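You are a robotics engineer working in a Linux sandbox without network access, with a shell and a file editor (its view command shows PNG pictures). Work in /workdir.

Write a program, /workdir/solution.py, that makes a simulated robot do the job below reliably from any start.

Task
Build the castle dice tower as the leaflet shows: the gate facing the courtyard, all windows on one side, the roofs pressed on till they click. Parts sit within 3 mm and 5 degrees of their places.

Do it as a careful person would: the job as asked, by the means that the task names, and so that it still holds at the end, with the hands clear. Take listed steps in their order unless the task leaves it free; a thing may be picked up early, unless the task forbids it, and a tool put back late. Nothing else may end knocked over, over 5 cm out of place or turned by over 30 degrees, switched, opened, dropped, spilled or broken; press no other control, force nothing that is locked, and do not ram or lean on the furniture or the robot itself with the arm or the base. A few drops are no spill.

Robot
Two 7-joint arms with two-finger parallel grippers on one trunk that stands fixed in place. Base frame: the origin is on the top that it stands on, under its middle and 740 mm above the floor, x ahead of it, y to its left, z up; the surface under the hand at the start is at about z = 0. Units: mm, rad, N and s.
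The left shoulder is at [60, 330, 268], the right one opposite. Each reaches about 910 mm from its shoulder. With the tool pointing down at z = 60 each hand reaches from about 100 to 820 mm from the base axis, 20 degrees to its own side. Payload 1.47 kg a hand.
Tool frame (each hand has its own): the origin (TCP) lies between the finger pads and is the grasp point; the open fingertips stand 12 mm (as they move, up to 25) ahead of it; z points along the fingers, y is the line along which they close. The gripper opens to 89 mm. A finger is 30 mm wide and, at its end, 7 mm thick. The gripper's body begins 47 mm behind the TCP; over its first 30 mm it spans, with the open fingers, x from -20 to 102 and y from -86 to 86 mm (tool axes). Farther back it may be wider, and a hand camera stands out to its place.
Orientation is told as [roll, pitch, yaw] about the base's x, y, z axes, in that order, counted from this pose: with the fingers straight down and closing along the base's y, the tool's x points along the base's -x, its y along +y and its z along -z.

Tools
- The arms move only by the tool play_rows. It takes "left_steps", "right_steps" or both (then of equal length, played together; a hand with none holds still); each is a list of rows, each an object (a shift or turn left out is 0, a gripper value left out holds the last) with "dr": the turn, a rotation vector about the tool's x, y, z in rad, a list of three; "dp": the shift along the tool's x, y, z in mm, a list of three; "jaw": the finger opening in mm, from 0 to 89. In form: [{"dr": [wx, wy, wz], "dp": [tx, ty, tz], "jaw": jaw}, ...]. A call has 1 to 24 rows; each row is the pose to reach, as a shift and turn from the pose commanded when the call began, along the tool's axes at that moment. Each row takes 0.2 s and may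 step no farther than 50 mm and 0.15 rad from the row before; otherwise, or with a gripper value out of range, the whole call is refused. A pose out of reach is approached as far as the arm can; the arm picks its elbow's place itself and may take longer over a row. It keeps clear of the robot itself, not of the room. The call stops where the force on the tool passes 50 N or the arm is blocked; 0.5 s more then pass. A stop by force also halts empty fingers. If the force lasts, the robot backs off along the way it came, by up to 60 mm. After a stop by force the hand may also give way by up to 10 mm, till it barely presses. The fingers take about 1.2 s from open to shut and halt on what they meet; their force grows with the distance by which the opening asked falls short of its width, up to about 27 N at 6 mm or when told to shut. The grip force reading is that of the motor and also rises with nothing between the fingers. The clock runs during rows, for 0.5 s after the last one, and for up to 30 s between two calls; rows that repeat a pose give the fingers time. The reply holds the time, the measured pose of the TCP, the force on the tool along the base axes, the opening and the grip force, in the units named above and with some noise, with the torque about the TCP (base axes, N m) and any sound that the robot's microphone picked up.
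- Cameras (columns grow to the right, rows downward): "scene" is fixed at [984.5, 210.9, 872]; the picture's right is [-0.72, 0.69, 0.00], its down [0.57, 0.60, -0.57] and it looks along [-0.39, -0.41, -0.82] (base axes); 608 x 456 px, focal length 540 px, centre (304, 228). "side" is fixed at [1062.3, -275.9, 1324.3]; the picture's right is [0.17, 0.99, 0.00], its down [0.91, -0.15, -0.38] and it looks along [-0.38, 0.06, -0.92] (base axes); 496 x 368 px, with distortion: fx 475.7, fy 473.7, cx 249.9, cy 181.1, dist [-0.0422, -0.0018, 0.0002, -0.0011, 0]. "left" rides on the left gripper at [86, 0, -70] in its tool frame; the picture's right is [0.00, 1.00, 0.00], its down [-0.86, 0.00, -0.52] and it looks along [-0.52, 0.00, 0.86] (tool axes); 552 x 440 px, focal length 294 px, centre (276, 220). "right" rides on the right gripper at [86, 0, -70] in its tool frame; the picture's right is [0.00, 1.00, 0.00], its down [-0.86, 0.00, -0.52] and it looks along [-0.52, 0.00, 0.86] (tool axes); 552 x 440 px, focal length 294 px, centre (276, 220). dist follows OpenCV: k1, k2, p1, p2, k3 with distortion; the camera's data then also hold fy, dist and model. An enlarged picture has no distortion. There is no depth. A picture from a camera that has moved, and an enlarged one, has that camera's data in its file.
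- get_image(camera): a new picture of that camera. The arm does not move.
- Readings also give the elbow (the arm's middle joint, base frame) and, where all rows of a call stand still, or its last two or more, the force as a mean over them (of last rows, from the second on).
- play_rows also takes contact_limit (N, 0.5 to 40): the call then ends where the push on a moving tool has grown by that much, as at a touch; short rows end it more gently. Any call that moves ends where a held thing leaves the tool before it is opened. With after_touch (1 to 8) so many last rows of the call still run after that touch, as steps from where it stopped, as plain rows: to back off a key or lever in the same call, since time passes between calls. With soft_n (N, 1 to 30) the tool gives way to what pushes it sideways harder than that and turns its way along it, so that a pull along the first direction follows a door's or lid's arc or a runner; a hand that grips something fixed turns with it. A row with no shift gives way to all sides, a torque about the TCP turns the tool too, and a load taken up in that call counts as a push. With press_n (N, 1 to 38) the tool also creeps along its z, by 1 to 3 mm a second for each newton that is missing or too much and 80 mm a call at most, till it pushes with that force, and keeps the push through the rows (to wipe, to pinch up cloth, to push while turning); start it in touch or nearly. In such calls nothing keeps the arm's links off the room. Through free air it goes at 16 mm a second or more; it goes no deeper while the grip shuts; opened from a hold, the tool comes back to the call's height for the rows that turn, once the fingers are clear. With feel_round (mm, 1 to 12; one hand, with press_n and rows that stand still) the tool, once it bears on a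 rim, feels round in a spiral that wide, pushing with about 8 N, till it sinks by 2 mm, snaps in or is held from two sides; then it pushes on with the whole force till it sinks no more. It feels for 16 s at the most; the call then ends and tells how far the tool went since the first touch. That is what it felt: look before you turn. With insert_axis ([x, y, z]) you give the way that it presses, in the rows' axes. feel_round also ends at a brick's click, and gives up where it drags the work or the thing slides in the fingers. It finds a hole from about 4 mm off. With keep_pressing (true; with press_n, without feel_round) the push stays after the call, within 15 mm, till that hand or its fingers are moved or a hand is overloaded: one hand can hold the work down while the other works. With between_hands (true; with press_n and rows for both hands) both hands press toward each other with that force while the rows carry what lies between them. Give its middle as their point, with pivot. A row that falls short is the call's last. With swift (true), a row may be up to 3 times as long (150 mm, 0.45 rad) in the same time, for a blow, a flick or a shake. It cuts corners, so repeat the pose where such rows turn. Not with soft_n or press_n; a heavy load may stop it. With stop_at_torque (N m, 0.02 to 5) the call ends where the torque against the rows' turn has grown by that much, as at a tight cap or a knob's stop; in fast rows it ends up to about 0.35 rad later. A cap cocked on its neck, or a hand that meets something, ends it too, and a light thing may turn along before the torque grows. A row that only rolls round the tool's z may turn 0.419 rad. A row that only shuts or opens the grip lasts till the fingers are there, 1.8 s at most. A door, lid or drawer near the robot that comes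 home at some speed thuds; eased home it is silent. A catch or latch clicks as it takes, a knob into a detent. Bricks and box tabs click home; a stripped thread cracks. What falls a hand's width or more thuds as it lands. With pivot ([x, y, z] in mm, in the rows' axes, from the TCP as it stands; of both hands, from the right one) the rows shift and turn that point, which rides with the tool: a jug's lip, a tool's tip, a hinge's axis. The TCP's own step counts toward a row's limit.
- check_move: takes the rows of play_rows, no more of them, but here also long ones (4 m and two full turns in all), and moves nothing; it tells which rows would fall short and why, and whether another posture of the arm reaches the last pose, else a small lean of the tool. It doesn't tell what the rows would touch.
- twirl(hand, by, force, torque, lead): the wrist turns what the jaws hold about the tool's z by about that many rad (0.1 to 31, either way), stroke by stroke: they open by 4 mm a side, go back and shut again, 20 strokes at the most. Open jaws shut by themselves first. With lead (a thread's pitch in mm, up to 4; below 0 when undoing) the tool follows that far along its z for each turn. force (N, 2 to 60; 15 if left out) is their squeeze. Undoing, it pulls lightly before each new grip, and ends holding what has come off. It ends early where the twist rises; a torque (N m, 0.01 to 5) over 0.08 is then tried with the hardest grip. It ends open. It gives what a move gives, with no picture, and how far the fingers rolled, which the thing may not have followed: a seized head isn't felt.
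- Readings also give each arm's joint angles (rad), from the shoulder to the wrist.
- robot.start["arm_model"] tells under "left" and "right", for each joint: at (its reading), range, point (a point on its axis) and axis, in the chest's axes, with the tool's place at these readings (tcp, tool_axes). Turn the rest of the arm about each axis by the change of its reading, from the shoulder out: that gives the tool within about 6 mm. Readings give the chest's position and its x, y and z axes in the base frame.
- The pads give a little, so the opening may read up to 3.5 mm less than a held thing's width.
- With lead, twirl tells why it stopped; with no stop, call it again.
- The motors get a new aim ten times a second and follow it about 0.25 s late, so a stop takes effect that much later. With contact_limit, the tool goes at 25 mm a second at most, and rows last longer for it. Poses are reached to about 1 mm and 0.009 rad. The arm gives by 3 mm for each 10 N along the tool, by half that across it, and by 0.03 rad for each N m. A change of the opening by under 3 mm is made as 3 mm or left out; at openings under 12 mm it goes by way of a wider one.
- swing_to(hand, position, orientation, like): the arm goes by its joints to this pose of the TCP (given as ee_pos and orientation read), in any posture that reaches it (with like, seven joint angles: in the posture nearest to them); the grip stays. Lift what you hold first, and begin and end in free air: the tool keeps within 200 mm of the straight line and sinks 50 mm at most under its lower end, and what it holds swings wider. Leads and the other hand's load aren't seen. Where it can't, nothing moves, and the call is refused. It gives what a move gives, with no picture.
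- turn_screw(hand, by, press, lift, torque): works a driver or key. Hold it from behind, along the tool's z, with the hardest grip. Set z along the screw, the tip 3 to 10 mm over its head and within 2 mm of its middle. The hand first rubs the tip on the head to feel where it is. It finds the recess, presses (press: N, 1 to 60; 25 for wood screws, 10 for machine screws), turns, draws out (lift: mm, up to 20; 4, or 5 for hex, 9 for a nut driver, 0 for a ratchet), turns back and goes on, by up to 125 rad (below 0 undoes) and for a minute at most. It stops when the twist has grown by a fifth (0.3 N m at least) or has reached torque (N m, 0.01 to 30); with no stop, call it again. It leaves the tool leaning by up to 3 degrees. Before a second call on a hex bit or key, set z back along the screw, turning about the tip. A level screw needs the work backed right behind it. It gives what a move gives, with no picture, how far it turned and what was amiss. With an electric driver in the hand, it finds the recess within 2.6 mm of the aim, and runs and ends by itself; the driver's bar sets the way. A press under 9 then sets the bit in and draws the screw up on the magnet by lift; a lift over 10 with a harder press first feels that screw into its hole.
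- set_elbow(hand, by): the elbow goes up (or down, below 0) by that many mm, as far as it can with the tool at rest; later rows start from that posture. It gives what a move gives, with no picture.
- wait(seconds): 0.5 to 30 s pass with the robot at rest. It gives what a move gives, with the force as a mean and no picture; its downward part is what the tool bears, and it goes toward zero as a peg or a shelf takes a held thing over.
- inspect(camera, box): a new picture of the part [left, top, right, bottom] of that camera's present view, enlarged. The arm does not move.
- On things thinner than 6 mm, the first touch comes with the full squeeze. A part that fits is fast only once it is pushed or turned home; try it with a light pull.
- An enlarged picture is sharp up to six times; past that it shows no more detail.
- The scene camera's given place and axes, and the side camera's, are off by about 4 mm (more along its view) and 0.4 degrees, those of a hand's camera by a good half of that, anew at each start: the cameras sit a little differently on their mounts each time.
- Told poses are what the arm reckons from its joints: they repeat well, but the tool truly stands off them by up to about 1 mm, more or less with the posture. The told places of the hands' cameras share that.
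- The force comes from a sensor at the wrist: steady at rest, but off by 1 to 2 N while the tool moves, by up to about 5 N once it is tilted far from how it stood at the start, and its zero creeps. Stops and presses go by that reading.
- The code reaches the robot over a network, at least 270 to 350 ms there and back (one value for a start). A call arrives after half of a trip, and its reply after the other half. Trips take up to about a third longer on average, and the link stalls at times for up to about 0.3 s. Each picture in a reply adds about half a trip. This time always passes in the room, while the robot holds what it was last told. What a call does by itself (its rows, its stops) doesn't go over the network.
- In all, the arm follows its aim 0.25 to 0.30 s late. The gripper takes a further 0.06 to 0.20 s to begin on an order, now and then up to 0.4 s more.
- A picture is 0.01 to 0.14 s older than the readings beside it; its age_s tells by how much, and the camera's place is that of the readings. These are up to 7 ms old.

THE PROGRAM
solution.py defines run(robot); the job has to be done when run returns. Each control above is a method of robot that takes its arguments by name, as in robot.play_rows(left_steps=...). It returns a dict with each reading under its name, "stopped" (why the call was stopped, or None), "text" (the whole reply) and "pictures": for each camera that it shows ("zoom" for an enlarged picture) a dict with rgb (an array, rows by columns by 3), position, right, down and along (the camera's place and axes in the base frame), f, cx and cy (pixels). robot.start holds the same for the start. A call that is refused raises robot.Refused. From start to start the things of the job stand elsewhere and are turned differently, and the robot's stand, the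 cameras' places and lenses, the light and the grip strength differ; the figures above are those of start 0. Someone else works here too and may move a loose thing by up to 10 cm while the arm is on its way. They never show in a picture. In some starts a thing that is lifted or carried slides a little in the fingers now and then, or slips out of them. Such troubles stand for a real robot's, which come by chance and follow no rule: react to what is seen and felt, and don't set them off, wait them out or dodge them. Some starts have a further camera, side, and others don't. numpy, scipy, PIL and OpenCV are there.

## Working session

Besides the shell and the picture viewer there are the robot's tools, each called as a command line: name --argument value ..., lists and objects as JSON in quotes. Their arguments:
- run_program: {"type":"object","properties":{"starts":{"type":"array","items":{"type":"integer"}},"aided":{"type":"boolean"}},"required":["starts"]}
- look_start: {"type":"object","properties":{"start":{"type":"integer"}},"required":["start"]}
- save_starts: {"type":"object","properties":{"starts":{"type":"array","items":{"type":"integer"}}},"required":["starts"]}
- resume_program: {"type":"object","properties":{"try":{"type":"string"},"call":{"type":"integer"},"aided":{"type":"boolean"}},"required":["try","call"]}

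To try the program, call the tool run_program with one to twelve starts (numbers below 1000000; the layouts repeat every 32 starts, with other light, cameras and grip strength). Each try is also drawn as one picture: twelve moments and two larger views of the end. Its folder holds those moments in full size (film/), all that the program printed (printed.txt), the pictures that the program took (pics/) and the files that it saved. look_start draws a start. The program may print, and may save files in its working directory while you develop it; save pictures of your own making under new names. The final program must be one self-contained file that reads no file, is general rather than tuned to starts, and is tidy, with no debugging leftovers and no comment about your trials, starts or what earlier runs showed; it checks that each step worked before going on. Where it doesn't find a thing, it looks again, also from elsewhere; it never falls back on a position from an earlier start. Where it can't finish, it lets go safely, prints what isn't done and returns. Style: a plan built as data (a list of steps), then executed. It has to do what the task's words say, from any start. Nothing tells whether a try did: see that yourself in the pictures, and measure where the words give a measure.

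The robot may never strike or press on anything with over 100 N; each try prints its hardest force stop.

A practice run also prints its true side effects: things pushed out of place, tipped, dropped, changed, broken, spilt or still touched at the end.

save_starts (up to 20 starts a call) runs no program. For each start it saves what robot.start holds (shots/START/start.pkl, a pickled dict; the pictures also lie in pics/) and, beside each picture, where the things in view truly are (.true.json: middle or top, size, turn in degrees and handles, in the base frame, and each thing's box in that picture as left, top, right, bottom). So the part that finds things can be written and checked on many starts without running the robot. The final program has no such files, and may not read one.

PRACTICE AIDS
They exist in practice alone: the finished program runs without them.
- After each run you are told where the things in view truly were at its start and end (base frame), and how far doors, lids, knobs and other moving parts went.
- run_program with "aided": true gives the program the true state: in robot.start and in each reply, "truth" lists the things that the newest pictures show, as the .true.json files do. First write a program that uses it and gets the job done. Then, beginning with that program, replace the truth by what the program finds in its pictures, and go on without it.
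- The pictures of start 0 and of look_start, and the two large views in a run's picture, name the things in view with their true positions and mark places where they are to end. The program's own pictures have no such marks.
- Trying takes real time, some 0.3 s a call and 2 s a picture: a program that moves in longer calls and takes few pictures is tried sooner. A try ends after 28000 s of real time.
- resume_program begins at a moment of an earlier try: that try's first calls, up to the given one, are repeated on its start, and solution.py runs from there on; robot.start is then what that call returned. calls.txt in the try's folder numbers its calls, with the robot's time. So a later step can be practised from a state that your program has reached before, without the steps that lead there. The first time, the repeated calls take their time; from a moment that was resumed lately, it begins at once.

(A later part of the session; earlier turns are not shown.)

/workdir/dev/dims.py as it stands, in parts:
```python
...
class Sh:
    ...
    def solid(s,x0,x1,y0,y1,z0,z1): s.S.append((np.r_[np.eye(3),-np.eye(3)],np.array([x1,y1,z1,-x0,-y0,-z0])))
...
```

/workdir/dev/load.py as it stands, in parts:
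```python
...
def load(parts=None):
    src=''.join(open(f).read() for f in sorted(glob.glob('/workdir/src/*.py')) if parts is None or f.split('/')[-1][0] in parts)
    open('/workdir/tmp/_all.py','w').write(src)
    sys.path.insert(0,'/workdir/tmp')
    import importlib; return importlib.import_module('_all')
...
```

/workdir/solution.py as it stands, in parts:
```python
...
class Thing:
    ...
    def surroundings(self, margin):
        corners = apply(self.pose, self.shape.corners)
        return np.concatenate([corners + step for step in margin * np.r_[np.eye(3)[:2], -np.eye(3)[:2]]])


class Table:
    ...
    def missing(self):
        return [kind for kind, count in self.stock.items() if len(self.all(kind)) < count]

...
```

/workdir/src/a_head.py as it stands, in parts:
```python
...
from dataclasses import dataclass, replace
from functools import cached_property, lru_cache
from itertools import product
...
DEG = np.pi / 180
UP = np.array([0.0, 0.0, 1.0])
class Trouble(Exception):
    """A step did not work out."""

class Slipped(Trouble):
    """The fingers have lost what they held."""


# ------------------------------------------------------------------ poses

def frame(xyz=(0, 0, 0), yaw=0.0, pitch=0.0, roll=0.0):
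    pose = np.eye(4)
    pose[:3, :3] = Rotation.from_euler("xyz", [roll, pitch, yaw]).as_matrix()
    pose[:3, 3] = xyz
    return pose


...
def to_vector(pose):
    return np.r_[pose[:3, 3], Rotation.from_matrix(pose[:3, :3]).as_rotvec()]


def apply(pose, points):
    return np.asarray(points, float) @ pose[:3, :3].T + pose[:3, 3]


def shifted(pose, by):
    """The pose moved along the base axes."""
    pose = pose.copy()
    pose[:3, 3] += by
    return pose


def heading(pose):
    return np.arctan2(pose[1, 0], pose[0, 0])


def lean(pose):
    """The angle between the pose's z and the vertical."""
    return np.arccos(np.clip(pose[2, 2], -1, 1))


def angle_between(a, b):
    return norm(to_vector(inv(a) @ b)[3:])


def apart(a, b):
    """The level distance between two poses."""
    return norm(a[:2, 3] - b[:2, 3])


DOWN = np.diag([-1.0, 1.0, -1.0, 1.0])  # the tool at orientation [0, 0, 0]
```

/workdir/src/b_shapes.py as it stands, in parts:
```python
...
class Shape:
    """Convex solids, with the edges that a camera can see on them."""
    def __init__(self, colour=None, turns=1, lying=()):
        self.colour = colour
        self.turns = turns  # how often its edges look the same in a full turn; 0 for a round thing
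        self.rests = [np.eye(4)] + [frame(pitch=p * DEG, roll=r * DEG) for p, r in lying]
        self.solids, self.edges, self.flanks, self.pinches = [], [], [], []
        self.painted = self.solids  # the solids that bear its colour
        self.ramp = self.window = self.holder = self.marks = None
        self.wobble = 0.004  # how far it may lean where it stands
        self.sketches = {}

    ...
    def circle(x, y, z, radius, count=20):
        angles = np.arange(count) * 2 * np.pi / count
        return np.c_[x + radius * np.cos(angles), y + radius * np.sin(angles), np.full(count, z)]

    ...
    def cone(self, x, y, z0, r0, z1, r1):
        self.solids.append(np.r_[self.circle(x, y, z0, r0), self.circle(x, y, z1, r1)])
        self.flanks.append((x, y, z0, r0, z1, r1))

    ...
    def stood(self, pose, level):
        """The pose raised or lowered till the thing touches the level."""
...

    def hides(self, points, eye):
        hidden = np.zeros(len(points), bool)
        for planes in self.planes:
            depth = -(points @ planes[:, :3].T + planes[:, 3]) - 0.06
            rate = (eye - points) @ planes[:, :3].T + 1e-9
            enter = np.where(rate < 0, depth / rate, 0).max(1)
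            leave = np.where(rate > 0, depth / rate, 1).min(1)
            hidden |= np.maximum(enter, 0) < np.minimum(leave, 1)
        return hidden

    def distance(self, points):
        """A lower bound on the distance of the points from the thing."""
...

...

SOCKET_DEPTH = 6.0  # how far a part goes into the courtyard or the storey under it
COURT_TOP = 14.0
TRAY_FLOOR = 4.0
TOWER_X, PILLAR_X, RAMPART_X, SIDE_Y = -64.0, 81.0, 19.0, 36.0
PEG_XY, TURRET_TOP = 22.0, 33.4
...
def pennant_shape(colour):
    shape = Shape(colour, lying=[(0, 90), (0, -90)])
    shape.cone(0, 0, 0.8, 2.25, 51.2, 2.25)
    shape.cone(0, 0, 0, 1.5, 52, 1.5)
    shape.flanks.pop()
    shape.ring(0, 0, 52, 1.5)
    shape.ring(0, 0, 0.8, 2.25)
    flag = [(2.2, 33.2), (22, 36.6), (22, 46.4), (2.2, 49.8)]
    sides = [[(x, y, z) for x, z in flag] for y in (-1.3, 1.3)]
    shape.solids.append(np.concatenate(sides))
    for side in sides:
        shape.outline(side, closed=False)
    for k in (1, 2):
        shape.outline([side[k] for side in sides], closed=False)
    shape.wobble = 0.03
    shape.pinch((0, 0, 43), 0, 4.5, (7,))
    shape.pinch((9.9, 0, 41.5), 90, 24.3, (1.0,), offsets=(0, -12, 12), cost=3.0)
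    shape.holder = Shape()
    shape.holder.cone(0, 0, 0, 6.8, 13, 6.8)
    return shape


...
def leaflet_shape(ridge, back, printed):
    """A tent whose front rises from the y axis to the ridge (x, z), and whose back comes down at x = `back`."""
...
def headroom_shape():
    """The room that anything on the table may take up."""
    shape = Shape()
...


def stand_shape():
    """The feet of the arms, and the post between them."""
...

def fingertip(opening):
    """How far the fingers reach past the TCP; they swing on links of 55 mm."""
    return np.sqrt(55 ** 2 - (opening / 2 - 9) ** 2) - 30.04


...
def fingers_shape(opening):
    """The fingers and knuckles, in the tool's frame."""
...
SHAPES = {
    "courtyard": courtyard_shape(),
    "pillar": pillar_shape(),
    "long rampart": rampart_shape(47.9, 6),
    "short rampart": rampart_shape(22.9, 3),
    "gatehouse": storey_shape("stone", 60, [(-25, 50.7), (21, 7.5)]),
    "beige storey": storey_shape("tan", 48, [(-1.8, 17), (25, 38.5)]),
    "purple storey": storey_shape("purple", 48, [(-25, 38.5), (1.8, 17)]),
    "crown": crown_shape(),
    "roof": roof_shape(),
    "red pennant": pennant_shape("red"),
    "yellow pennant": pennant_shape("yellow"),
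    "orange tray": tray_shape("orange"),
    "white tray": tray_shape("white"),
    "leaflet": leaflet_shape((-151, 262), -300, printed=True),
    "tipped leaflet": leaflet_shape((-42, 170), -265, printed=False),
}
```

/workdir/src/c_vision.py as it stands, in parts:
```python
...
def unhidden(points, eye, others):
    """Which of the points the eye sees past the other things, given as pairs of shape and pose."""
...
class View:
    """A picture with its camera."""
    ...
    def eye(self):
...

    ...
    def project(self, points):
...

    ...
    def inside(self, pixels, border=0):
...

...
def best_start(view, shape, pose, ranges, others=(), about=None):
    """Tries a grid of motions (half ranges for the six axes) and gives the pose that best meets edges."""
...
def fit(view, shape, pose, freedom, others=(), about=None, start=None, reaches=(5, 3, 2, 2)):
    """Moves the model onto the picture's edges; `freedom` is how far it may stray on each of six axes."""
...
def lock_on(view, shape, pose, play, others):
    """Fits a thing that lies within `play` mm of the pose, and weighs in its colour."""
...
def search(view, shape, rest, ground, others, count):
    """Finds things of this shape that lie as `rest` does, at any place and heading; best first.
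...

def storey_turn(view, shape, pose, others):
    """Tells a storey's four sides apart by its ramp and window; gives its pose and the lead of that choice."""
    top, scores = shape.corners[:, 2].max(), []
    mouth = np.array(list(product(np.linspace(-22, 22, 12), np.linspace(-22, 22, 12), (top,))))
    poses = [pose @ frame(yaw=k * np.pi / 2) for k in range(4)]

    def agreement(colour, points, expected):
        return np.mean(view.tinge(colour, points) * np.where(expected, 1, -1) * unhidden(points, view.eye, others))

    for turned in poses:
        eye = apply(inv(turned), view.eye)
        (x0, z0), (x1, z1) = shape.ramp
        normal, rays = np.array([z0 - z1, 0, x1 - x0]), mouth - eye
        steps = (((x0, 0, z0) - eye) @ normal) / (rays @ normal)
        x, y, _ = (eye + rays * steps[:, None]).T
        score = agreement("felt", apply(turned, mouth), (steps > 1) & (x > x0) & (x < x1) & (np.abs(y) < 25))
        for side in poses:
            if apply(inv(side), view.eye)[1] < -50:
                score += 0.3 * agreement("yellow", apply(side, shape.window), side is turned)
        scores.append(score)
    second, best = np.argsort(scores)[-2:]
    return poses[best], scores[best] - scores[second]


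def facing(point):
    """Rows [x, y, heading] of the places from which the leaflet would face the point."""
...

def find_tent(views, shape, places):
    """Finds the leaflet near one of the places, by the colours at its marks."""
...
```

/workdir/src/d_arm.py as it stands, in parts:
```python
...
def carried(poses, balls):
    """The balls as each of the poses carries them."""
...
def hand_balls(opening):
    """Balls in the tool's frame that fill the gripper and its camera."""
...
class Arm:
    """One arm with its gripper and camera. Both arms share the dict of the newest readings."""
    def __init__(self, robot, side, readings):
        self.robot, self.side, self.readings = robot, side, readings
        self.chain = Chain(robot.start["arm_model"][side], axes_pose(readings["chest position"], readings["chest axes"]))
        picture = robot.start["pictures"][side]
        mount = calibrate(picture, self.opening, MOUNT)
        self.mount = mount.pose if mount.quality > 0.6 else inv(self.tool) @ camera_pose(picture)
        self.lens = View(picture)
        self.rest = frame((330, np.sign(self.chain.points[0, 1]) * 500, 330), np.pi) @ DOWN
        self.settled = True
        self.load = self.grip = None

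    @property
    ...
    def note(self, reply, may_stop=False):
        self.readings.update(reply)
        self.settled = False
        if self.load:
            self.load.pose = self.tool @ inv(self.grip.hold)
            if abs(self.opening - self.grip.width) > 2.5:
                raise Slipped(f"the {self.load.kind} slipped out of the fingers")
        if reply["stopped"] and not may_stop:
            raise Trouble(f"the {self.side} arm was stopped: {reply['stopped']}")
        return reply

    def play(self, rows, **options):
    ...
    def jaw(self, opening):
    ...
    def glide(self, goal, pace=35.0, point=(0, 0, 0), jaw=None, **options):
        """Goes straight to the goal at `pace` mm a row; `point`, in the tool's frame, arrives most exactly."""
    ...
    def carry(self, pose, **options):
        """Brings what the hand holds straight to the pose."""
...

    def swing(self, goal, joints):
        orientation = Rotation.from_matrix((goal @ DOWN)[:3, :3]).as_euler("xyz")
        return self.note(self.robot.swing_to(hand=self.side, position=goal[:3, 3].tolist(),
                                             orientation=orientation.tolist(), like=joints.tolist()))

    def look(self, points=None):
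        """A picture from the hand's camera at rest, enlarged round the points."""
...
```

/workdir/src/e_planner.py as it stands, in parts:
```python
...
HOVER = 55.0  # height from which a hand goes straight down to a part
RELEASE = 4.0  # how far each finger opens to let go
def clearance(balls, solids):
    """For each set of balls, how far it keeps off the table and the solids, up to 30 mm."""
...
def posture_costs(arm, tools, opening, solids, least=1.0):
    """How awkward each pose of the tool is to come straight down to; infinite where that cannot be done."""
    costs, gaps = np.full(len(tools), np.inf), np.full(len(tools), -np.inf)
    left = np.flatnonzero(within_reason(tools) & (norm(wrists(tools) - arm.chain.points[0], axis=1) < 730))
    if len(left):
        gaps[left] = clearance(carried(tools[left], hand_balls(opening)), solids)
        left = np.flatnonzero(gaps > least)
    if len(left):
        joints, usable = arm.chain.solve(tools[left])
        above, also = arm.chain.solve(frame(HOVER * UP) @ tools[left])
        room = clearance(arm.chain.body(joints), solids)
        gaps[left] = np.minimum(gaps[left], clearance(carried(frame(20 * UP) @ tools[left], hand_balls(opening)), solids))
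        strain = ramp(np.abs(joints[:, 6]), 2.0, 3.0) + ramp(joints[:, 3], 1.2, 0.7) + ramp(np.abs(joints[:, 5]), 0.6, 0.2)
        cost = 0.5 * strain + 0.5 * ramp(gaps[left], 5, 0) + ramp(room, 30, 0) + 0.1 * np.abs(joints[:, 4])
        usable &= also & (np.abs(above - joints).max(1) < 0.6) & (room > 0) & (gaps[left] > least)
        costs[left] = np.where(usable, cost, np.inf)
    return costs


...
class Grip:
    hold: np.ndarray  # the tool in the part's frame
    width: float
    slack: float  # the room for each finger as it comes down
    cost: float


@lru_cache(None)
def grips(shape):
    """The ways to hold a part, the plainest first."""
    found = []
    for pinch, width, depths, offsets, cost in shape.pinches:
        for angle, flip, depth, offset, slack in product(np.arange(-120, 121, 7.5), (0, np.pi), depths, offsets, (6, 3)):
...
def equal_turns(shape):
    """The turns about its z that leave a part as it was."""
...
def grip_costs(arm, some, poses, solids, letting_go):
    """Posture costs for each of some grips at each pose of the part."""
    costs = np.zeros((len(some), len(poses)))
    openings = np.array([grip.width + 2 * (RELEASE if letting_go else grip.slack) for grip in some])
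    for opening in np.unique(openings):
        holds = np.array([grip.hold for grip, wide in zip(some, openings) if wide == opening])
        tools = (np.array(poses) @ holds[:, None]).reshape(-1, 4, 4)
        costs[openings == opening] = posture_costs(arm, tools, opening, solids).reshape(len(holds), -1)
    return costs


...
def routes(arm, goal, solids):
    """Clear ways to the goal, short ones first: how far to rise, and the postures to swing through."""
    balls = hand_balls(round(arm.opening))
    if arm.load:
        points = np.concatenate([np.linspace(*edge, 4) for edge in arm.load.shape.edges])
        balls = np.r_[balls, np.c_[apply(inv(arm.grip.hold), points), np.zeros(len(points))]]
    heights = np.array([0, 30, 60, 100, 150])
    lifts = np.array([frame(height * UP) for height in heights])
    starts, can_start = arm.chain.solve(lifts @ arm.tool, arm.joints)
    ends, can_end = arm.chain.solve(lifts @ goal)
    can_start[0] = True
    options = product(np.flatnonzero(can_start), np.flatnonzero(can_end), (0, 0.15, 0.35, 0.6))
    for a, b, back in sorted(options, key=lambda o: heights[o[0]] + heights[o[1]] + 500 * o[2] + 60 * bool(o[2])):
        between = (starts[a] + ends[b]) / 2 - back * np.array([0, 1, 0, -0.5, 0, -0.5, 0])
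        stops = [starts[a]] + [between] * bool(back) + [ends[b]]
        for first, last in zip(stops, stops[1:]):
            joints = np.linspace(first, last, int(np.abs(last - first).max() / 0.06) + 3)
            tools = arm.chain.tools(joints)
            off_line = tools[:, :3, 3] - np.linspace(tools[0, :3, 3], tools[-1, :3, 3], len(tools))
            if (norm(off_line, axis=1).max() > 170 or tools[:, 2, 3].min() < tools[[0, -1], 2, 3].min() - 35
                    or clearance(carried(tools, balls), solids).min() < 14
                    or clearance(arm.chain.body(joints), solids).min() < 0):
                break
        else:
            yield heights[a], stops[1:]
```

```bash
cd /workdir && cat > src/f_table.py <<'E'


# ------------------------------------------------------------------ what is on the table

GROUNDS = {"courtyard": COURT_TOP, "orange tray": TRAY_FLOOR, "white tray": TRAY_FLOOR}
OVERVIEW = 285.0  # the tool's height for a look over the table
DOUBTFUL, SEEN, CERTAIN = 0.45, 0.62, 0.88  # qualities of a fit


@dataclass(eq=False)
class Thing:
    kind: str
    home: str  # the ground on which to look for it first
    pose: np.ndarray = None  # where it was last seen
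    known: bool = False  # whether it is still taken to be there
    seat: np.ndarray = None  # its place in the courtyard's frame, once it is built in
    clicked: bool = False

    @property
    def shape(self):
        return SHAPES[self.kind]

    @property
    def middle(self):
        return apply(self.pose, self.shape.middle)


class Table:
    """Keeps track of the things on the table and moves the arms among them."""

    def __init__(self, robot, things):
        self.robot, self.things = robot, things
        readings = dict(robot.start)
        self.arms = [Arm(robot, side, readings) for side in ("left", "right")]
        self.fixtures = [(stand_shape(), np.eye(4))]
        self.leaflet = headroom_shape(), np.eye(4)
        self.courtyard = self.all("courtyard")[0]
        self.courtyard.seat = np.eye(4)

    def all(self, kind):
        return [thing for thing in self.things if thing.kind == kind]

    def known(self, *but):
        return [thing for thing in self.things if thing.known and thing not in but]

    def built(self):
        return [thing for thing in self.things if thing.seat is not None and thing is not self.courtyard]

    def solids(self, *but):
        return [(thing.shape, thing.pose) for thing in self.known(*but)] + self.fixtures + [self.leaflet]

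    def occluders(self, arm, *but):
        return self.solids(*but) + [(fingers_shape(round(arm.opening)), arm.tool)]

    def ground(self, point):
        """The level of what a loose part would stand on at the point."""
        for thing in self.known():
            if thing.kind in GROUNDS and (np.abs(apply(inv(thing.pose), point)) < thing.shape.corners.max(0))[:2].all():
                return GROUNDS[thing.kind]
        return 0.0

    def relocate(self, thing, pose):
        """Notes where a thing is; what is built on the courtyard goes with it."""
        if thing is self.courtyard:
            for part in self.built():
                part.pose = pose @ inv(thing.pose) @ part.pose
        if thing.pose is None and thing.shape.holder and lean(pose) < 0.2:
            self.fixtures.append((thing.shape.holder, pose))
        thing.pose, thing.known = pose, True

    # ---- getting about

    def park(self, *but):
        for arm in self.arms:
            if arm not in but and not arm.resting:
                self.move(arm, arm.rest)

    def travel(self, arm, goal):
        self.park(arm)
        self.move(arm, goal)

    def move(self, arm, goal):
        if norm(arm.tool[:3, 3] - goal[:3, 3]) < 15 and angle_between(arm.tool, goal) < 0.15:
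            arm.glide(goal)
            return
        base = arm.tool
        for rise, postures in routes(arm, goal, self.solids(arm.load)):
            try:
                if abs(base[2, 3] + rise - arm.tool[2, 3]) > 5:
                    arm.glide(shifted(base, rise * UP))
                for joints in postures:
                    arm.swing(arm.chain.tools(joints)[0], joints)
            except self.robot.Refused:
                if apart(arm.tool, base) < 5:
                    continue
                break
            if norm(arm.tool[:3, 3] - goal[:3, 3]) > 4:
                arm.glide(goal)
            return
        raise Trouble(f"the {arm.side} arm finds no clear way")

    def hover_over(self, point):
        """Brings a hand high above the point, with its camera looking down on it; gives that arm, or None."""
        options = []
        for arm in [arm for arm in self.arms if arm.load] or self.arms:
            outward = np.arctan2(*(point - arm.chain.points[0])[1::-1])
            turns, tilts = np.array(list(product(np.arange(-90, 91, 30) * DEG, (0, 0.25, 0.5)))).T
            tools = np.array([frame((*point[:2], 0), outward, -tilt) @ frame(OVERVIEW * UP, np.pi + turn) @ DOWN
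                              for turn, tilt in zip(turns, tilts)]) @ frame((0.2 * OVERVIEW, 0, 0))
            costs = posture_costs(arm, tools, 89, self.solids(arm.load), least=20) + np.abs(turns) + 4 * tilts
            options.append((costs.min() + norm(point - arm.tool[:3, 3]) / 300, tools[costs.argmin()], arm))
        cost, tool, arm = min(options, key=lambda option: option[0])
        if not np.isfinite(cost):
            return None
        self.travel(arm, tool)
        if not arm.load and arm.opening < 80:
            arm.jaw(89)
        return arm

    # ---- finding things

    def candidates(self, view, thing, others):
        """Where the thing may be in the view, in any of the ways it can lie; the likeliest first."""
        ground = (lambda point: 0.0) if thing.kind in GROUNDS else self.ground
        count = 4 + 3 * sum(not other.known for other in self.all(thing.kind))
        found = [result for rest in thing.shape.rests for result in search(view, thing.shape, rest, ground, others, count)]
        return sorted(found, key=lambda result: 0.03 * lean(result.pose) - result.quality)

    def is_free(self, thing, pose):
        """Whether nothing else that is known takes up the room that the thing would have."""
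        points = apply(pose, [(solid.mean(0) + corner) / 2 for solid in thing.shape.solids for corner in solid])
        return thing.kind in GROUNDS or all(other.shape.distance(apply(inv(other.pose), points)).min() > -1
                                            for other in self.known(thing) if other.kind not in GROUNDS)

    def note_sighting(self, thing, pose, view, others):
        if thing.shape.ramp is not None and lean(pose) < 0.2:
            pose = storey_turn(view, thing.shape, pose, others, thing.pose if thing.known else None)
        self.relocate(thing, pose)

    def take_stock(self, arm, view, kind):
        """Notes the missing things of this kind that the view shows; a doubtful one gets a closer picture."""
        wanted = [thing for thing in self.all(kind) if not thing.known]
        shape, doubts = SHAPES[kind], 2 + len(wanted)
        others = self.occluders(arm, *self.built() * (kind in GROUNDS))
        for result in self.candidates(view, wanted[0], others):
            if not wanted or result.quality < DOUBTFUL or not self.is_free(wanted[0], result.pose):
                continue
            best_view = view
            if result.quality < CERTAIN and kind not in GROUNDS:
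                doubts -= 1
                if doubts < 0:
                    break
                best_view = arm.look(shape.surroundings(result.pose, 15))
                result = lock_on(best_view, shape, result.pose, 3, others)
            if result.quality > (DOUBTFUL if kind in GROUNDS else SEEN):
                self.note_sighting(wanted.pop(), result.pose, best_view, others)

    def forget_moved(self, arm, view):
        """Forgets the loose things that ought to show in the view and do not."""
        for thing in self.known(arm.load, *self.built()):
            others, points = self.occluders(arm, thing), apply(thing.pose, thing.shape.corners)
            if (view.inside(view.project(points)) & unhidden(points + UP, view.eye, others)).mean() > 0.8:
                if lock_on(view, thing.shape, thing.pose, 4, others).quality < DOUBTFUL:
                    thing.known = False

    def overview(self, place, things):
        """Looks down on the place for whichever of the things are missing."""
        arm = self.hover_over(place)
        if arm:
            view = arm.look(Shape.circle(*place[:2], 0, 185))
            known = self.known()
            self.forget_moved(arm, view)
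            for kind in dict.fromkeys(thing.kind for thing in self.things if thing in things + known and not thing.known):
                self.take_stock(arm, view, kind)

    def seek(self, things, hints=()):
        """Looks at the hinted places, at the things' last places and ever farther round, till all are found."""
        places = list(hints) + [thing.middle for thing in things if thing.pose is not None and not thing.known]
        grounds = [thing for thing in self.known() if thing.kind in GROUNDS]
        places += [ground.middle for ground in sorted(grounds, key=lambda ground: ground.kind != things[0].home)]
        places = places or [np.array([480.0, 0.0, 0.0])]
        places += [*Shape.circle(*places[0], 130, 4), *Shape.circle(*places[0], 320, 7)]
        for k, place in enumerate(places):
            if all(thing.known for thing in things):
                return
            if all(norm((place - earlier)[:2]) > 60 for earlier in places[:k]) and place[0] > 100:
                self.overview(place, things)
        for thing in things:
            if not thing.known:
                raise Trouble(f"the {thing.kind} cannot be found")

    def sight(self, arm, thing):
        """Measures the pose of a loose thing from close by."""
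        view, others = arm.look(thing.shape.surroundings(thing.pose, 20)), self.occluders(arm, thing)
        result = lock_on(view, thing.shape, thing.pose, 4, others)
        if result.quality < CERTAIN:
            rivals = [rival for rival in self.candidates(view, thing, others) if self.is_free(thing, rival.pose)]
            if rivals and rivals[0].quality > result.quality + 0.05:
                result = rivals[0]
        if result.quality < SEEN:
            thing.known = False
            raise Trouble(f"the {thing.kind} is not where it was")
        self.note_sighting(thing, result.pose, view, others)

    def survey(self):
        """Finds the leaflet, the courtyard, the trays and the parts on them."""
        self.park()
        scene = View(self.robot.get_image(camera="scene")["pictures"]["scene"])
        hints = {kind: [result.pose[:3, 3] for result in self.candidates(scene, self.all(kind)[0], [])[:3]]
                 for kind in GROUNDS}
        self.seek([self.courtyard], hints["courtyard"])
        places = facing(self.courtyard.middle)
        tent, shape = max(((find_tent([scene], shape, places), shape) for shape in LEAFLETS),
                          key=lambda pair: pair[0].quality)
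        arm = min(self.arms, key=lambda arm: arm.resting)
        self.leaflet = shape, find_tent([scene, arm.look()], shape, np.array([[*tent.pose[:2, 3], heading(tent.pose)]])).pose
        for kind in GROUNDS:
            self.seek(self.all(kind), hints[kind][:1] + hints[kind], ) if False else None
            self.seek([thing for thing in self.things if thing.home == kind], hints[kind])

    def free_places(self, thing):
        """Poses on the trays in which a part can be set down for a new grip."""
        shape = thing.shape
        trays = [tray for tray in self.known(self.courtyard) if tray.kind in GROUNDS]
        grid = list(product(*[np.linspace(-1, 1, 6) * (half - shape.radius) for half in (125, 112)], (TRAY_FLOOR,)))
        spots = np.concatenate([apply(tray.pose, grid) for tray in trays])
        room = np.min([other.distance(apply(inv(pose), spots + 4 * UP)) for other, pose in self.solids(thing, *trays)], 0)
        detour = norm(spots - self.courtyard.middle, axis=1) + 0.3 * norm(spots - thing.middle, axis=1)
        order = [k for k in np.argsort(detour - 4 * np.minimum(room, shape.radius + 50)) if room[k] > shape.radius + 8]
        return [shape.stood(frame(spots[k], yaw) @ shifted(rest, -apply(rest, shape.middle)), TRAY_FLOOR)
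                for k, yaw, rest in product(order[:12:2], np.arange(0, 360, 30) * DEG, shape.steady)]
E
sed -i '/if False else None/d' src/f_table.py
cat > src/g_builder.py <<'E'


# ------------------------------------------------------------------ building

@dataclass(frozen=True)
class Fitting:
    """How a part goes into or onto the one under it."""
    depth: float  # from the first touch to where it rests
    caught: float  # the depth from which it can no longer stand on the rim
    tilt: tuple = None  # degrees toward x and y with which a square part is dipped in
    force: float = 2.0


@dataclass(frozen=True)
class Step:
    action: str
    kind: str
    on: str = None
    fitting: Fitting = None
    seats: tuple = ()  # x, y, z and heading in degrees, in the courtyard's frame


class Builder(Table):
    """Carries out the steps."""

    def do(self, step):
        """Repeats the step's action till nothing of it is left, and recovers from mishaps."""
        mishaps = 0
        for _ in range(30):
            if not self.left_of(step):
                return
            try:
                getattr(self, step.action)(step)
            except (Trouble, self.robot.Refused) as trouble:
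                print(f"{step.action} {step.kind}: {trouble}")
                self.let_go()
                mishaps += 1
                if mishaps > 7:
                    break
        raise Trouble(f"gave up on the {step.kind}")

    def left_of(self, step):
        """The seats that are still empty, or the roofs that have not clicked."""
        if step.action == "press":
            return [thing for thing in self.all(step.kind) if not thing.clicked]
        taken = [thing.seat for thing in self.all(step.kind) if thing.seat is not None]
        seats = [frame(seat[:3], seat[3] * DEG) for seat in step.seats]
        return [seat for seat in seats if all(apart(seat, other) > 1 for other in taken)]

    def let_go(self):
        """Puts back what a hand still holds, and lifts the hands off the work."""
        for arm in self.arms:
            try:
                if arm.load:
                    arm.glide(shifted(arm.tool, 30 * UP))
                    self.set_down(arm, arm.origin)
                elif not arm.resting:
                    self.lift_off(arm)
            except (Trouble, self.robot.Refused) as trouble:
                print(f"letting go: {trouble}")

    def lift_off(self, arm):
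        """Raises an empty hand if it is near anything."""
        if clearance(carried(arm.tool[None], hand_balls(round(arm.opening))), self.solids())[0] < 14:
            arm.glide(shifted(arm.tool, HOVER * UP))

    # ---- taking and putting down

    def fetch(self, step):
        """Builds one part in, or sets it down in a way that lets it be built in."""
        loose = [thing for thing in self.all(step.kind) if thing.seat is None]
        self.seek([self.courtyard] + ([thing for thing in loose if thing.known] or loose)[:1])
        thing = max((thing for thing in loose if thing.known), key=lambda thing: round(lean(thing.pose)))
        seats = [seat @ turn for seat in self.left_of(step) for turn in equal_turns(thing.shape)]
        for _ in range(4):
            way, relay = self.choose(thing, [self.courtyard.pose @ seat for seat in seats])
            if self.approach(thing, way):
                break
        else:
            raise Trouble(f"the {thing.kind} shows differently from each side")
        self.take(thing, way)
        if relay is None:
            self.build_in(way.arm, step, seats[way.goal])
        else:
            self.set_down(way.arm, relay)

    def choose(self, thing, goals):
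        """The transfer to begin with and, unless it leads to one of the goals, where it sets the part down."""
        plan = partial(best_transfer, self.arms, thing.shape, thing.pose, solids=self.solids(thing))
        sides_unknown = thing.shape.ramp is not None and lean(thing.pose) > 0.2
        way = None if sides_unknown else plan(goals)
        if way:
            return way, None
        places = [place for place in self.free_places(thing) if not sides_unknown or lean(place) < 0.2]
        way = places and plan(places, onward=goals)
        if not way:
            places = [place for place in self.free_places(thing) if lean(place) < lean(thing.pose) - 0.5]
            way = places and plan(places)
        if not way:
            thing.known = False
            raise Trouble(f"no grip brings the {thing.kind} to its place")
        return way, places[way.goal]

    def approach(self, thing, way):
        """Brings the hand over the part and looks again; tells whether the transfer still suits."""
        arm, planned, corners = way.arm, way.source, thing.shape.corners
        if arm.opening > way.grip.opening + 3:
            arm.jaw(way.grip.opening)
        self.travel(arm, shifted(planned @ way.grip.hold, HOVER * UP))
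        self.sight(arm, thing)
        way.source = min(thing.pose @ np.array(equal_turns(thing.shape)), key=partial(angle_between, planned))
        return (norm(apply(way.source, corners) - apply(planned, corners), axis=1).max() < 6 and np.isfinite(
            posture_costs(arm, (way.source @ way.grip.hold)[None], way.grip.opening, self.solids(thing), least=0.3)[0]))

    def take(self, thing, way):
        arm, grip = way.arm, way.grip
        tool, point = way.source @ grip.hold, (0, 0, fingertip(grip.width))
        arm.glide(shifted(tool, (HOVER - 15) * UP), point=point, jaw=grip.opening)
        if abs(arm.opening - grip.opening) > 2:
            arm.jaw(grip.opening)
        arm.glide(tool, pace=4, point=point, contact_limit=5)
        reached = norm(arm.tool[:3, 3] - tool[:3, 3]) < 2.5
        if reached:
            arm.jaw(0)
        if not reached or abs(arm.opening - grip.width) > 1.8:
            arm.jaw(grip.opening)
            arm.glide(shifted(arm.tool, HOVER * UP))
            thing.known = False
            raise Trouble(f"the fingers did not get hold of the {thing.kind}")
        hold = inv(inv(arm.tool) @ way.source)
        centring = (inv(grip.hold) - inv(hold))[1, 3]
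        arm.grip = replace(grip, hold=hold @ frame((0, -centring, 0)))
        arm.load, arm.origin = thing, way.source
        arm.glide(shifted(arm.tool, HOVER * UP))

    def release(self, arm):
        width, arm.load = arm.grip.width, None
        arm.jaw(width + 2 * RELEASE)
        arm.glide(shifted(arm.tool, HOVER * UP))

    def set_down(self, arm, place):
        thing = arm.load
        self.travel(arm, shifted(place, HOVER * UP) @ arm.grip.hold)
        self.measure_load(arm, arm.look(thing.shape.surroundings(thing.pose, 15)))
        arm.aim(shifted(place, 15 * UP))
        arm.carry(shifted(place, -5 * UP), pace=1, contact_limit=2)
        self.release(arm)
        thing.pose = place

    # ---- building in

    def measure_load(self, arm, view):
        """Measures how the part sits in the fingers."""
        thing = arm.load
        others, about = self.occluders(arm, thing), arm.tool @ frame((0, 0, fingertip(arm.grip.width) - 8))
        twist = 3 * thing.shape.wobble
        result = fit(view, thing.shape, thing.pose, (1, 0.3, 0.1, 0.004, 0.02, twist), others, about)
        if result.quality < CERTAIN:
            start = best_start(view, thing.shape, thing.pose, (6, 0, 10, 0, 0.3, 0), others, about)
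            slid = fit(view, thing.shape, thing.pose, (5, 0.3, 8, 0.004, 0.3, twist), others, about, start)
            if slid.quality > result.quality + 0.08:
                result = slid
        if result.quality > DOUBTFUL:
            arm.holds_at(result.pose)

    def follow(self, arm, view, host):
        """Refits a built part that should be about where it was; tells whether it is."""
        others = self.occluders(arm, host)
        start = best_start(view, host.shape, host.pose, (5, 5, 0, 0, 0, 0.05), others)
        result = fit(view, host.shape, host.pose, (5, 5, 0.01, 1e-5, 1e-5, 0.1), others, start=start)
        if result.quality > DOUBTFUL:
            self.relocate(host, result.pose)
        return result.quality > DOUBTFUL

    def target(self, host, seat, fitting):
        """The seat's pose now. A square part takes its heading from its host, any other from the courtyard."""
        pose = host.pose @ inv(host.seat) @ seat
        return pose if fitting.tilt else frame(pose[:3, 3], heading(self.courtyard.pose @ seat))

    def mouth_seen(self, arm, host, seat, fitting):
        """Looks at the held part and its host together; gives the pose in which it would just touch."""
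        thing = arm.load
        for _ in range(3):
            mouth = shifted(self.target(host, seat, fitting), fitting.depth * UP)
            view = arm.look(np.r_[thing.shape.surroundings(thing.pose, 6), Shape.circle(*mouth[:3, 3], 40)])
            self.measure_load(arm, view)
            if self.follow(arm, view, host):
                return shifted(self.target(host, seat, fitting), fitting.depth * UP)
            arm.glide(shifted(arm.tool, 30 * UP))
            self.courtyard.known = False
            self.seek([self.courtyard])
            self.travel(arm, shifted(self.target(host, seat, fitting), HOVER * UP) @ arm.grip.hold)
        raise Trouble(f"the {host.kind} does not show under the {thing.kind}")

    def build_in(self, arm, step, seat):
        thing, fitting = arm.load, step.fitting
        host = min(self.all(step.on), key=lambda host: apart(host.seat, seat))
        self.travel(arm, shifted(self.target(host, seat, fitting), HOVER * UP) @ arm.grip.hold)
        mouth = self.mouth_seen(arm, host, seat, fitting)
        for attempt in range(8):
            if attempt or not fitting.tilt:
                arm.carry(shifted(mouth, (12 if fitting.tilt else 7) * UP))
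                mouth = self.mouth_seen(arm, host, seat, fitting)
            if (self.dip_in if fitting.tilt else self.drop_in)(arm, mouth, fitting, attempt):
                break
            arm.glide(shifted(arm.tool, 6 * UP))
        else:
            raise Trouble(f"the {thing.kind} does not go into its place")
        self.release(arm)
        self.confirm(arm, thing, host, seat, fitting)

    def dip_in(self, arm, mouth, fitting, attempt):
        """Dips a square part's low corner into the socket, slides it till it drops in and sets it upright."""
        side = (-1) ** (len(self.built()) + attempt)
        along, across = side * DEG * np.array(fitting.tilt)
        start = mouth @ frame((-1.5 * side, -1.5 * side, 0), pitch=along, roll=-across)
        arm.carry(shifted(start, 20 * UP))
        arm.aim(shifted(start, 7 * UP))
        arm.carry(shifted(start, -8 * UP), pace=1, contact_limit=fitting.force)
        for slides in range(5):
            if mouth[2, 3] - arm.load.pose[2, 3] > fitting.caught:
                break
            if slides == 4 or arm.load.pose[2, 3] > mouth[2, 3] + 5:
                return False
            shift = np.round((inv(arm.tool) @ mouth)[:3, :3] @ (side, side, 0))
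            arm.bear_down([{"dp": [0, 0, 0]}] + [{"dp": shift.tolist()}] * 5, 3)
        turn = to_vector(inv(arm.tool) @ mouth @ arm.grip.hold)[3:]
        arm.bear_down([{"dr": (turn * min(1, k / 6)).tolist()} for k in range(1, 11)], 4,
                      pivot=inv(arm.grip.hold)[:3, 3].tolist())
        return mouth[2, 3] - arm.load.pose[2, 3] > 3

    def drop_in(self, arm, mouth, fitting, attempt):
        """Lowers a round part straight onto its peg or into its hole; later attempts aim a little aside."""
        mouth = mouth @ frame(yaw=attempt * np.pi / 2) @ frame((0.25 * max(0, attempt - 1), 0, 0), -attempt * np.pi / 2)
        arm.aim(shifted(mouth, 4 * UP))
        arm.carry(shifted(mouth, -(fitting.depth + 4) * UP), pace=1, contact_limit=fitting.force)
        return mouth[2, 3] - arm.load.pose[2, 3] > fitting.caught

    def confirm(self, arm, thing, host, seat, fitting):
        """Looks whether the part sits in its seat, and counts it as built in if so."""
        thing.pose = self.target(host, seat, fitting)
        view = arm.look(thing.shape.surroundings(thing.pose, 22))
        self.follow(arm, view, host)
        target, others = self.target(host, seat, fitting), self.occluders(arm, thing)
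        start = best_start(view, thing.shape, target, (3, 3, 0, 0, 0, 0.1 * bool(thing.shape.turns)), others)
        result = fit(view, thing.shape, target, (3, 3, 0.3, *[thing.shape.wobble] * 2, 0.1), others, start=start)
        shift, turn = np.split(to_vector(inv(target) @ result.pose), 2)
        thing.pose, thing.known = result.pose, result.quality > DOUBTFUL
        if not thing.known or norm(shift) > 2.8 or abs(turn[2]) * bool(thing.shape.turns) > 4 * DEG:
            raise Trouble(f"the {thing.kind} does not sit right")
        thing.seat, thing.pose = seat, frame((*result.pose[:2, 3], target[2, 3]), heading(result.pose))

    def press(self, step):
        """Presses one roof home with the shut fingers, harder each time, till it clicks."""
        roof = self.left_of(step)[0]
        tip = apply(roof.pose, roof.shape.corners[:, 2].max() * UP)
        tools = np.array([frame(tip, yaw, tilt) @ DOWN @ frame((0, 0, -fingertip(0)))
                          for yaw, tilt in product(np.arange(0, 360, 15) * DEG, (0, -0.2, 0.2))])
        costs = np.array([posture_costs(arm, tools, 0, self.solids(*self.all(step.kind))) + arm.resting
                          + [0.3 * angle_between(arm.tool, tool) + 10 * lean(tool @ DOWN) for tool in tools]
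                          for arm in self.arms])
        if not np.isfinite(costs.min()):
            raise Trouble("no hand reaches the roof's tip")
        which, how = np.unravel_index(costs.argmin(), costs.shape)
        arm, tool = self.arms[which], tools[how]
        if arm.opening > 2:
            arm.jaw(0)
        self.travel(arm, shifted(tool, 25 * UP))
        for force in (18, 28, 38):
            arm.glide(shifted(tool, 4 * UP))
            roof.clicked = "snap" in arm.glide(shifted(tool, -17 * UP), pace=1, contact_limit=force)["text"]
            if roof.clicked:
                break
        arm.glide(shifted(tool, 25 * UP))
        if not roof.clicked:
            raise Trouble("the roof did not click")


# ------------------------------------------------------------------ the leaflet's plan

FLOOR = COURT_TOP - SOCKET_DEPTH
STOREY = Fitting(SOCKET_DEPTH, caught=1.8, tilt=(2, 2))
POLE = Fitting(12, caught=4)

PLAN = [
    Step("fetch", "pillar", "courtyard", Fitting(SOCKET_DEPTH, caught=2.5, tilt=(4, 4)),
         ((PILLAR_X, -SIDE_Y, FLOOR, 0), (PILLAR_X, SIDE_Y, FLOOR, 0))),
    Step("fetch", "short rampart", "courtyard", Fitting(SOCKET_DEPTH, caught=2.6, tilt=(2, 4)),
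         ((PILLAR_X, 0, FLOOR, 90),)),
    Step("fetch", "long rampart", "courtyard", Fitting(SOCKET_DEPTH, caught=2.8, tilt=(1.5, 4)),
         ((RAMPART_X, -SIDE_Y, FLOOR, 0), (RAMPART_X, SIDE_Y, FLOOR, 0))),
    Step("fetch", "gatehouse", "courtyard", STOREY, ((TOWER_X, 0, FLOOR, 0),)),
    Step("fetch", "beige storey", "gatehouse", STOREY, ((TOWER_X, 0, 62, 0),)),
    Step("fetch", "purple storey", "beige storey", STOREY, ((TOWER_X, 0, 104, 0),)),
    Step("fetch", "crown", "purple storey", STOREY, ((TOWER_X, 0, 146, 0),)),
    Step("fetch", "roof", "crown", Fitting(4.8, caught=3, force=6),
         tuple((TOWER_X + x, y, 181.2, 0) for x, y in product((-PEG_XY, PEG_XY), repeat=2))),
    Step("press", "roof"),
    Step("fetch", "red pennant", "pillar", POLE, ((PILLAR_X, -SIDE_Y, 40, 0),)),
    Step("fetch", "yellow pennant", "pillar", POLE, ((PILLAR_X, SIDE_Y, 40, 0),)),
]

KIT = {  # what lies where, the larger things first
    "courtyard": ["courtyard"],
    "orange tray": ["orange tray", "purple storey", "beige storey", "gatehouse", "crown"],
    "white tray": ["white tray", *2 * ["long rampart"], "short rampart", *4 * ["roof"], *2 * ["pillar"],
                   "red pennant", "yellow pennant"],
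}


def run(robot):
    builder = Builder(robot, [Thing(kind, home) for home, kinds in KIT.items() for kind in kinds])
    try:
        builder.survey()
        for step in PLAN:
            builder.do(step)
    except (Trouble, robot.Refused) as trouble:
        print(f"Stopped: {trouble}")
    try:
        builder.park()
    except (Trouble, robot.Refused) as trouble:
        print(f"The arms are not parked: {trouble}")
    undone = [f"{step.action} {step.kind}" for step in PLAN if builder.left_of(step)]
    print("Not done: " + ", ".join(undone) if undone else "The castle is built.")
E
python - <<'E'
def sub(p,*pairs):
    s=open(p).read()
    for a,b in zip(pairs[::2],pairs[1::2]):
        assert s.count(a)==1,(p,a,s.count(a)); s=s.replace(a,b)
    open(p,'w').write(s)
sub('/workdir/src/a_head.py','cached_property, lru_cache','cached_property, lru_cache, partial','''class Slipped(Trouble):
    """The fingers have lost what they held."""


''','')
sub('/workdir/src/b_shapes.py','''    "leaflet": leaflet_shape((-151, 262), -300, printed=True),
    "tipped leaflet": leaflet_shape((-42, 170), -265, printed=False),
}''','''}
LEAFLETS = [leaflet_shape((-151, 262), -300, printed=True), leaflet_shape((-42, 170), -265, printed=False)]''',
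'''        self.solids, self.edges,''','''        self.steady = self.rests[:2]  # the ways in which it may be set down
        self.solids, self.edges,''',
'''    shape.wobble = 0.03
''','''    shape.wobble, shape.steady = 0.03, shape.rests[1:]
''',
'''    def hides(self''','''    def surroundings(self, pose, margin):
        corners = apply(pose, self.corners)
        return np.concatenate([corners + step for step in margin * np.r_[np.eye(3)[:2], -np.eye(3)[:2]]])

    def hides(self''',
'''def fingertip(opening):''','''def column_shape():
    """The room that a parked arm takes up over its foot."""
    shape = Shape()
    shape.cone(0, 0, 0, 80, 620, 80)
    return shape


def fingertip(opening):''')
sub('/workdir/src/c_vision.py','''def storey_turn(view, shape, pose, others):
    """Tells a storey's four sides apart by its ramp and window; gives its pose and the lead of that choice."""''','''def storey_turn(view, shape, pose, others, expected):
    """Tells a storey's four sides apart by its ramp and window; in doubt, it keeps to the pose expected.""" ''' .rstrip(),
'''        scores.append(score)
    second, best = np.argsort(scores)[-2:]
    return poses[best], scores[best] - scores[second]''','''        scores.append(score + 0.1 * (expected is not None and angle_between(turned, expected) < 0.3))
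    return poses[np.argmax(scores)]''',
'def agreement(colour, points, expected):','def agreement(colour, points, there):','np.where(expected, 1, -1)','np.where(there, 1, -1)')
sub('/workdir/src/d_arm.py','''        self.load = self.grip = None
''','''        self.twin = column_shape(), frame(self.chain.points[0] * (1, -1, 0))
        self.load = self.grip = self.origin = None  # what it holds, how, and where it took it from
''','''                raise Slipped(f"the {self.load.kind} slipped out of the fingers")''','''                lost, self.load, self.load.known = self.load, None, False
                raise Trouble(f"the {lost.kind} slipped out of the fingers")'''.replace('lost, self.load, self.load.known = self.load, None, False','lost, self.load = self.load, None\n                lost.known = False'),
'''    def swing(self, goal, joints):''','''    def aim(self, pose):
        """Brings what the hand holds to the pose as exactly as it can."""
        for _ in range(3):
            self.carry(pose)
            if apart(self.load.pose, pose) < 0.5:
                break

    def holds_at(self, pose):
        """Notes where the held part is seen to be."""
        self.load.pose, self.grip = pose, replace(self.grip, hold=inv(pose) @ self.tool)

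    def bear_down(self, rows, force, **options):
        """Plays the rows while the tool presses straight down."""
        if lean(self.tool @ DOWN) > 0.12:
            options["insert_axis"] = (-self.tool[2, :3]).tolist()
        self.play(rows, press_n=force, **options)

    def swing(self, goal, joints):''')
sub('/workdir/src/e_planner.py','''    cost: float


@lru_cache''','''    cost: float

    @property
    def opening(self):
        return self.width + 2 * self.slack


@lru_cache''','grip.width + 2 * (RELEASE if letting_go else grip.slack)','grip.width + 2 * RELEASE if letting_go else grip.opening',
'''    costs, gaps = np.full''','''    solids = solids + [arm.twin]
    costs, gaps = np.full''','''    balls = hand_balls(round(arm.opening))
''','''    balls, solids = hand_balls(round(arm.opening)), solids + [arm.twin]
''')
open('/workdir/dev/sub.py','w').write('''def sub(p,*pairs):
    p='/workdir/src/'+p; s=open(p).read()
    for a,b in zip(pairs[::2],pairs[1::2]):
        assert s.count(a)==1,(p,a,s.count(a)); s=s.replace(a,b)
    open(p,'w').write(s)
''')
E
cat > dev/hook.py <<'E'


# ---- development log
import pickle as _pickle, time as _time, sys as _sys, traceback as _tb
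np.set_printoptions(precision=2, suppress=True, linewidth=250)
_LOG, _STATE = [], {}


class _Proxy:
    def __init__(self, robot):
        self._r, self.start, self.Refused, self.n = robot, robot.start, robot.Refused, 0

    def __getattr__(self, name):
        def call(**kw):
            self.n += 1
            try:
                r = getattr(self._r, name)(**kw)
            except self.Refused as e:
                print(f'    #{self.n} REFUSED {name} {e}')
                raise
            side = kw.get('hand') or ('left' if 'left_steps' in kw else 'right' if 'right_steps' in kw else None)
            if side:
                rows = kw.get(side + '_steps', [{}])
                opt = {k: np.round(v, 2).tolist() for k, v in kw.items() if k in ('contact_limit', 'press_n', 'insert_axis')}
                heard = [l for l in r['text'].split('\n') if l.startswith('heard')]
                who = [f.f_code.co_name for f, _ in _tb.walk_stack(_sys._getframe(1))]
                who = [w for w in who if w not in ('play', 'glide', 'carry', 'w', 'swing', 'bear_down', 'call')][:2]
                print(f"    #{self.n} t{r['t']:.0f} {side[0]} {name[:5]} {'<'.join(who)} n{len(rows)} {opt or ''} p{np.array(r[side + '_ee_pos'])} "
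                      f"F{np.array(r[side + '_wrist_force'])} o{r[side + '_opening']} {heard or ''} {(r['stopped'] or '')[:90]}")
            return r
        return call


def _wrap(owner, name, after=None, before=None):
    f = getattr(owner, name) if not isinstance(owner, dict) else owner[name]

    def w(*a, **k):
        b = before(*a, **k) if before else None
        t = _time.process_time()
        r = f(*a, **k)
        if after:
            after(r, b, _time.process_time() - t, *a, **k)
        return r
    owner.__setitem__(name, w) if isinstance(owner, dict) else setattr(owner, name, w)


def _v(pose):
    return f"{pose[:3, 3]} h{heading(pose) / DEG:.1f} l{lean(pose) / DEG:.1f}"


def _d(a, b):
    v = to_vector(inv(a) @ b)
    return f"d{v[:3]} r{v[3:] / DEG}"


def _name(shape):
    return next((k for k, s in SHAPES.items() if s is shape), '?')


def _looked(view, b, dt, arm, points=None):
    table = _STATE['table']
    who = [f.f_code.co_name for f, _ in _tb.walk_stack(_sys._getframe(1)) if f.f_code.co_name != 'w'][0]
    view.entry = dict(n=table.robot.n, who=who, side=arm.side, pose=view.pose, f=view.f, cx=view.centre[0] + .5, cy=view.centre[1] + .5,
                      png=cv2.imencode('.png', view.rgb)[1], mat=view.mat, tool=arm.tool, opening=arm.opening, fits=[],
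                      things=[(t.kind, t.pose, t.seat, t is arm.load) for t in table.known()], leaflet=table.leaflet[1])
    _LOG.append(view.entry)
    print(f'    #{table.robot.n} look {len(_LOG) - 1} {who}')


def _fitted(r, b, dt, view, shape, pose, *a, **k):
    who = [f.f_code.co_name for f, _ in _tb.walk_stack(_sys._getframe(1)) if f.f_code.co_name != 'w'][0]
    if who not in ('lock_on', 'search', 'calibrate') and hasattr(view, 'entry'):
        view.entry['fits'].append((who, _name(shape), pose, r.pose, r.quality))
        print(f'      {who} {_name(shape)} q{r.quality:.2f} {_d(pose, r.pose)}')


def _sighted(r, b, dt, table, thing, pose, view, others):
    view.entry['fits'].append(('note', thing.kind, pose, thing.pose, 1))
    print(f'      seen {thing.kind} {_v(thing.pose)}')


def _chosen(r, b, dt, table, thing, goals):
    way, relay = r
    goal = goals[way.goal] if relay is None else relay
    print(f"== {thing.kind} {'RELAY' * (relay is not None)} {way.arm.side} c{way.cost:.1f} tilt {lean(way.source @ way.grip.hold @ DOWN) / DEG:.0f}>"
          f"{lean(goal @ way.grip.hold @ DOWN) / DEG:.0f} w{way.grip.width} from {_v(thing.pose)} to {_v(goal)} ({dt:.0f}s)")


def _played(r, b, dt, arm, rows, **options):
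    if arm.load and 'mouth' in _STATE:
        print(f"         rel {_d(_STATE['mouth'], arm.load.pose)}")


def _enter(table, arm, mouth, fitting, attempt):
    _STATE['mouth'] = mouth


def _leave(r, b, dt, table, arm, mouth, fitting, attempt):
    del _STATE['mouth']
    print(f"   in {arm.load.kind} attempt {attempt} {r} {_d(mouth, arm.load.pose)}")


_wrap(Arm, 'look', _looked)
_wrap(Arm, 'play', _played)
_wrap(globals(), 'fit', _fitted)
_wrap(globals(), 'lock_on', _fitted)
_wrap(Table, 'note_sighting', _sighted)
_wrap(Table, 'candidates', lambda r, b, dt, table, view, thing, others: print(
    f'      search {thing.kind} {dt:.0f}s', *[f'{x.quality:.2f}@{x.pose[0, 3]:.0f},{x.pose[1, 3]:.0f}' + 'L' * int(lean(x.pose) > .2) for x in r[:6]]))
_wrap(Table, '__init__', lambda r, b, dt, table, *a: _STATE.update(table=table))
_wrap(Table, 'survey', lambda r, b, dt, table: print('   leaflet', LEAFLETS.index(table.leaflet[0]), _v(table.leaflet[1])))
_wrap(Builder, 'choose', _chosen)
_wrap(Builder, 'dip_in', _leave, _enter)
_wrap(Builder, 'drop_in', _leave, _enter)
_run = run


def run(robot):
    try:
        _run(_Proxy(robot))
    finally:
        _pickle.dump(_LOG, open('log.pkl', 'wb'))
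E
cat > dev/mk.sh <<'E'
#!/bin/bash
cd /workdir; if [ "$1" = final ]; then cat src/*.py > solution.py; else cat src/*.py dev/hook.py $1 > solution.py; fi
python -c "import solution" && python -m pyflakes solution.py 2>/dev/null | head
E
chmod +x dev/mk.sh; dev/mk.sh
```

```text
(no output)
```

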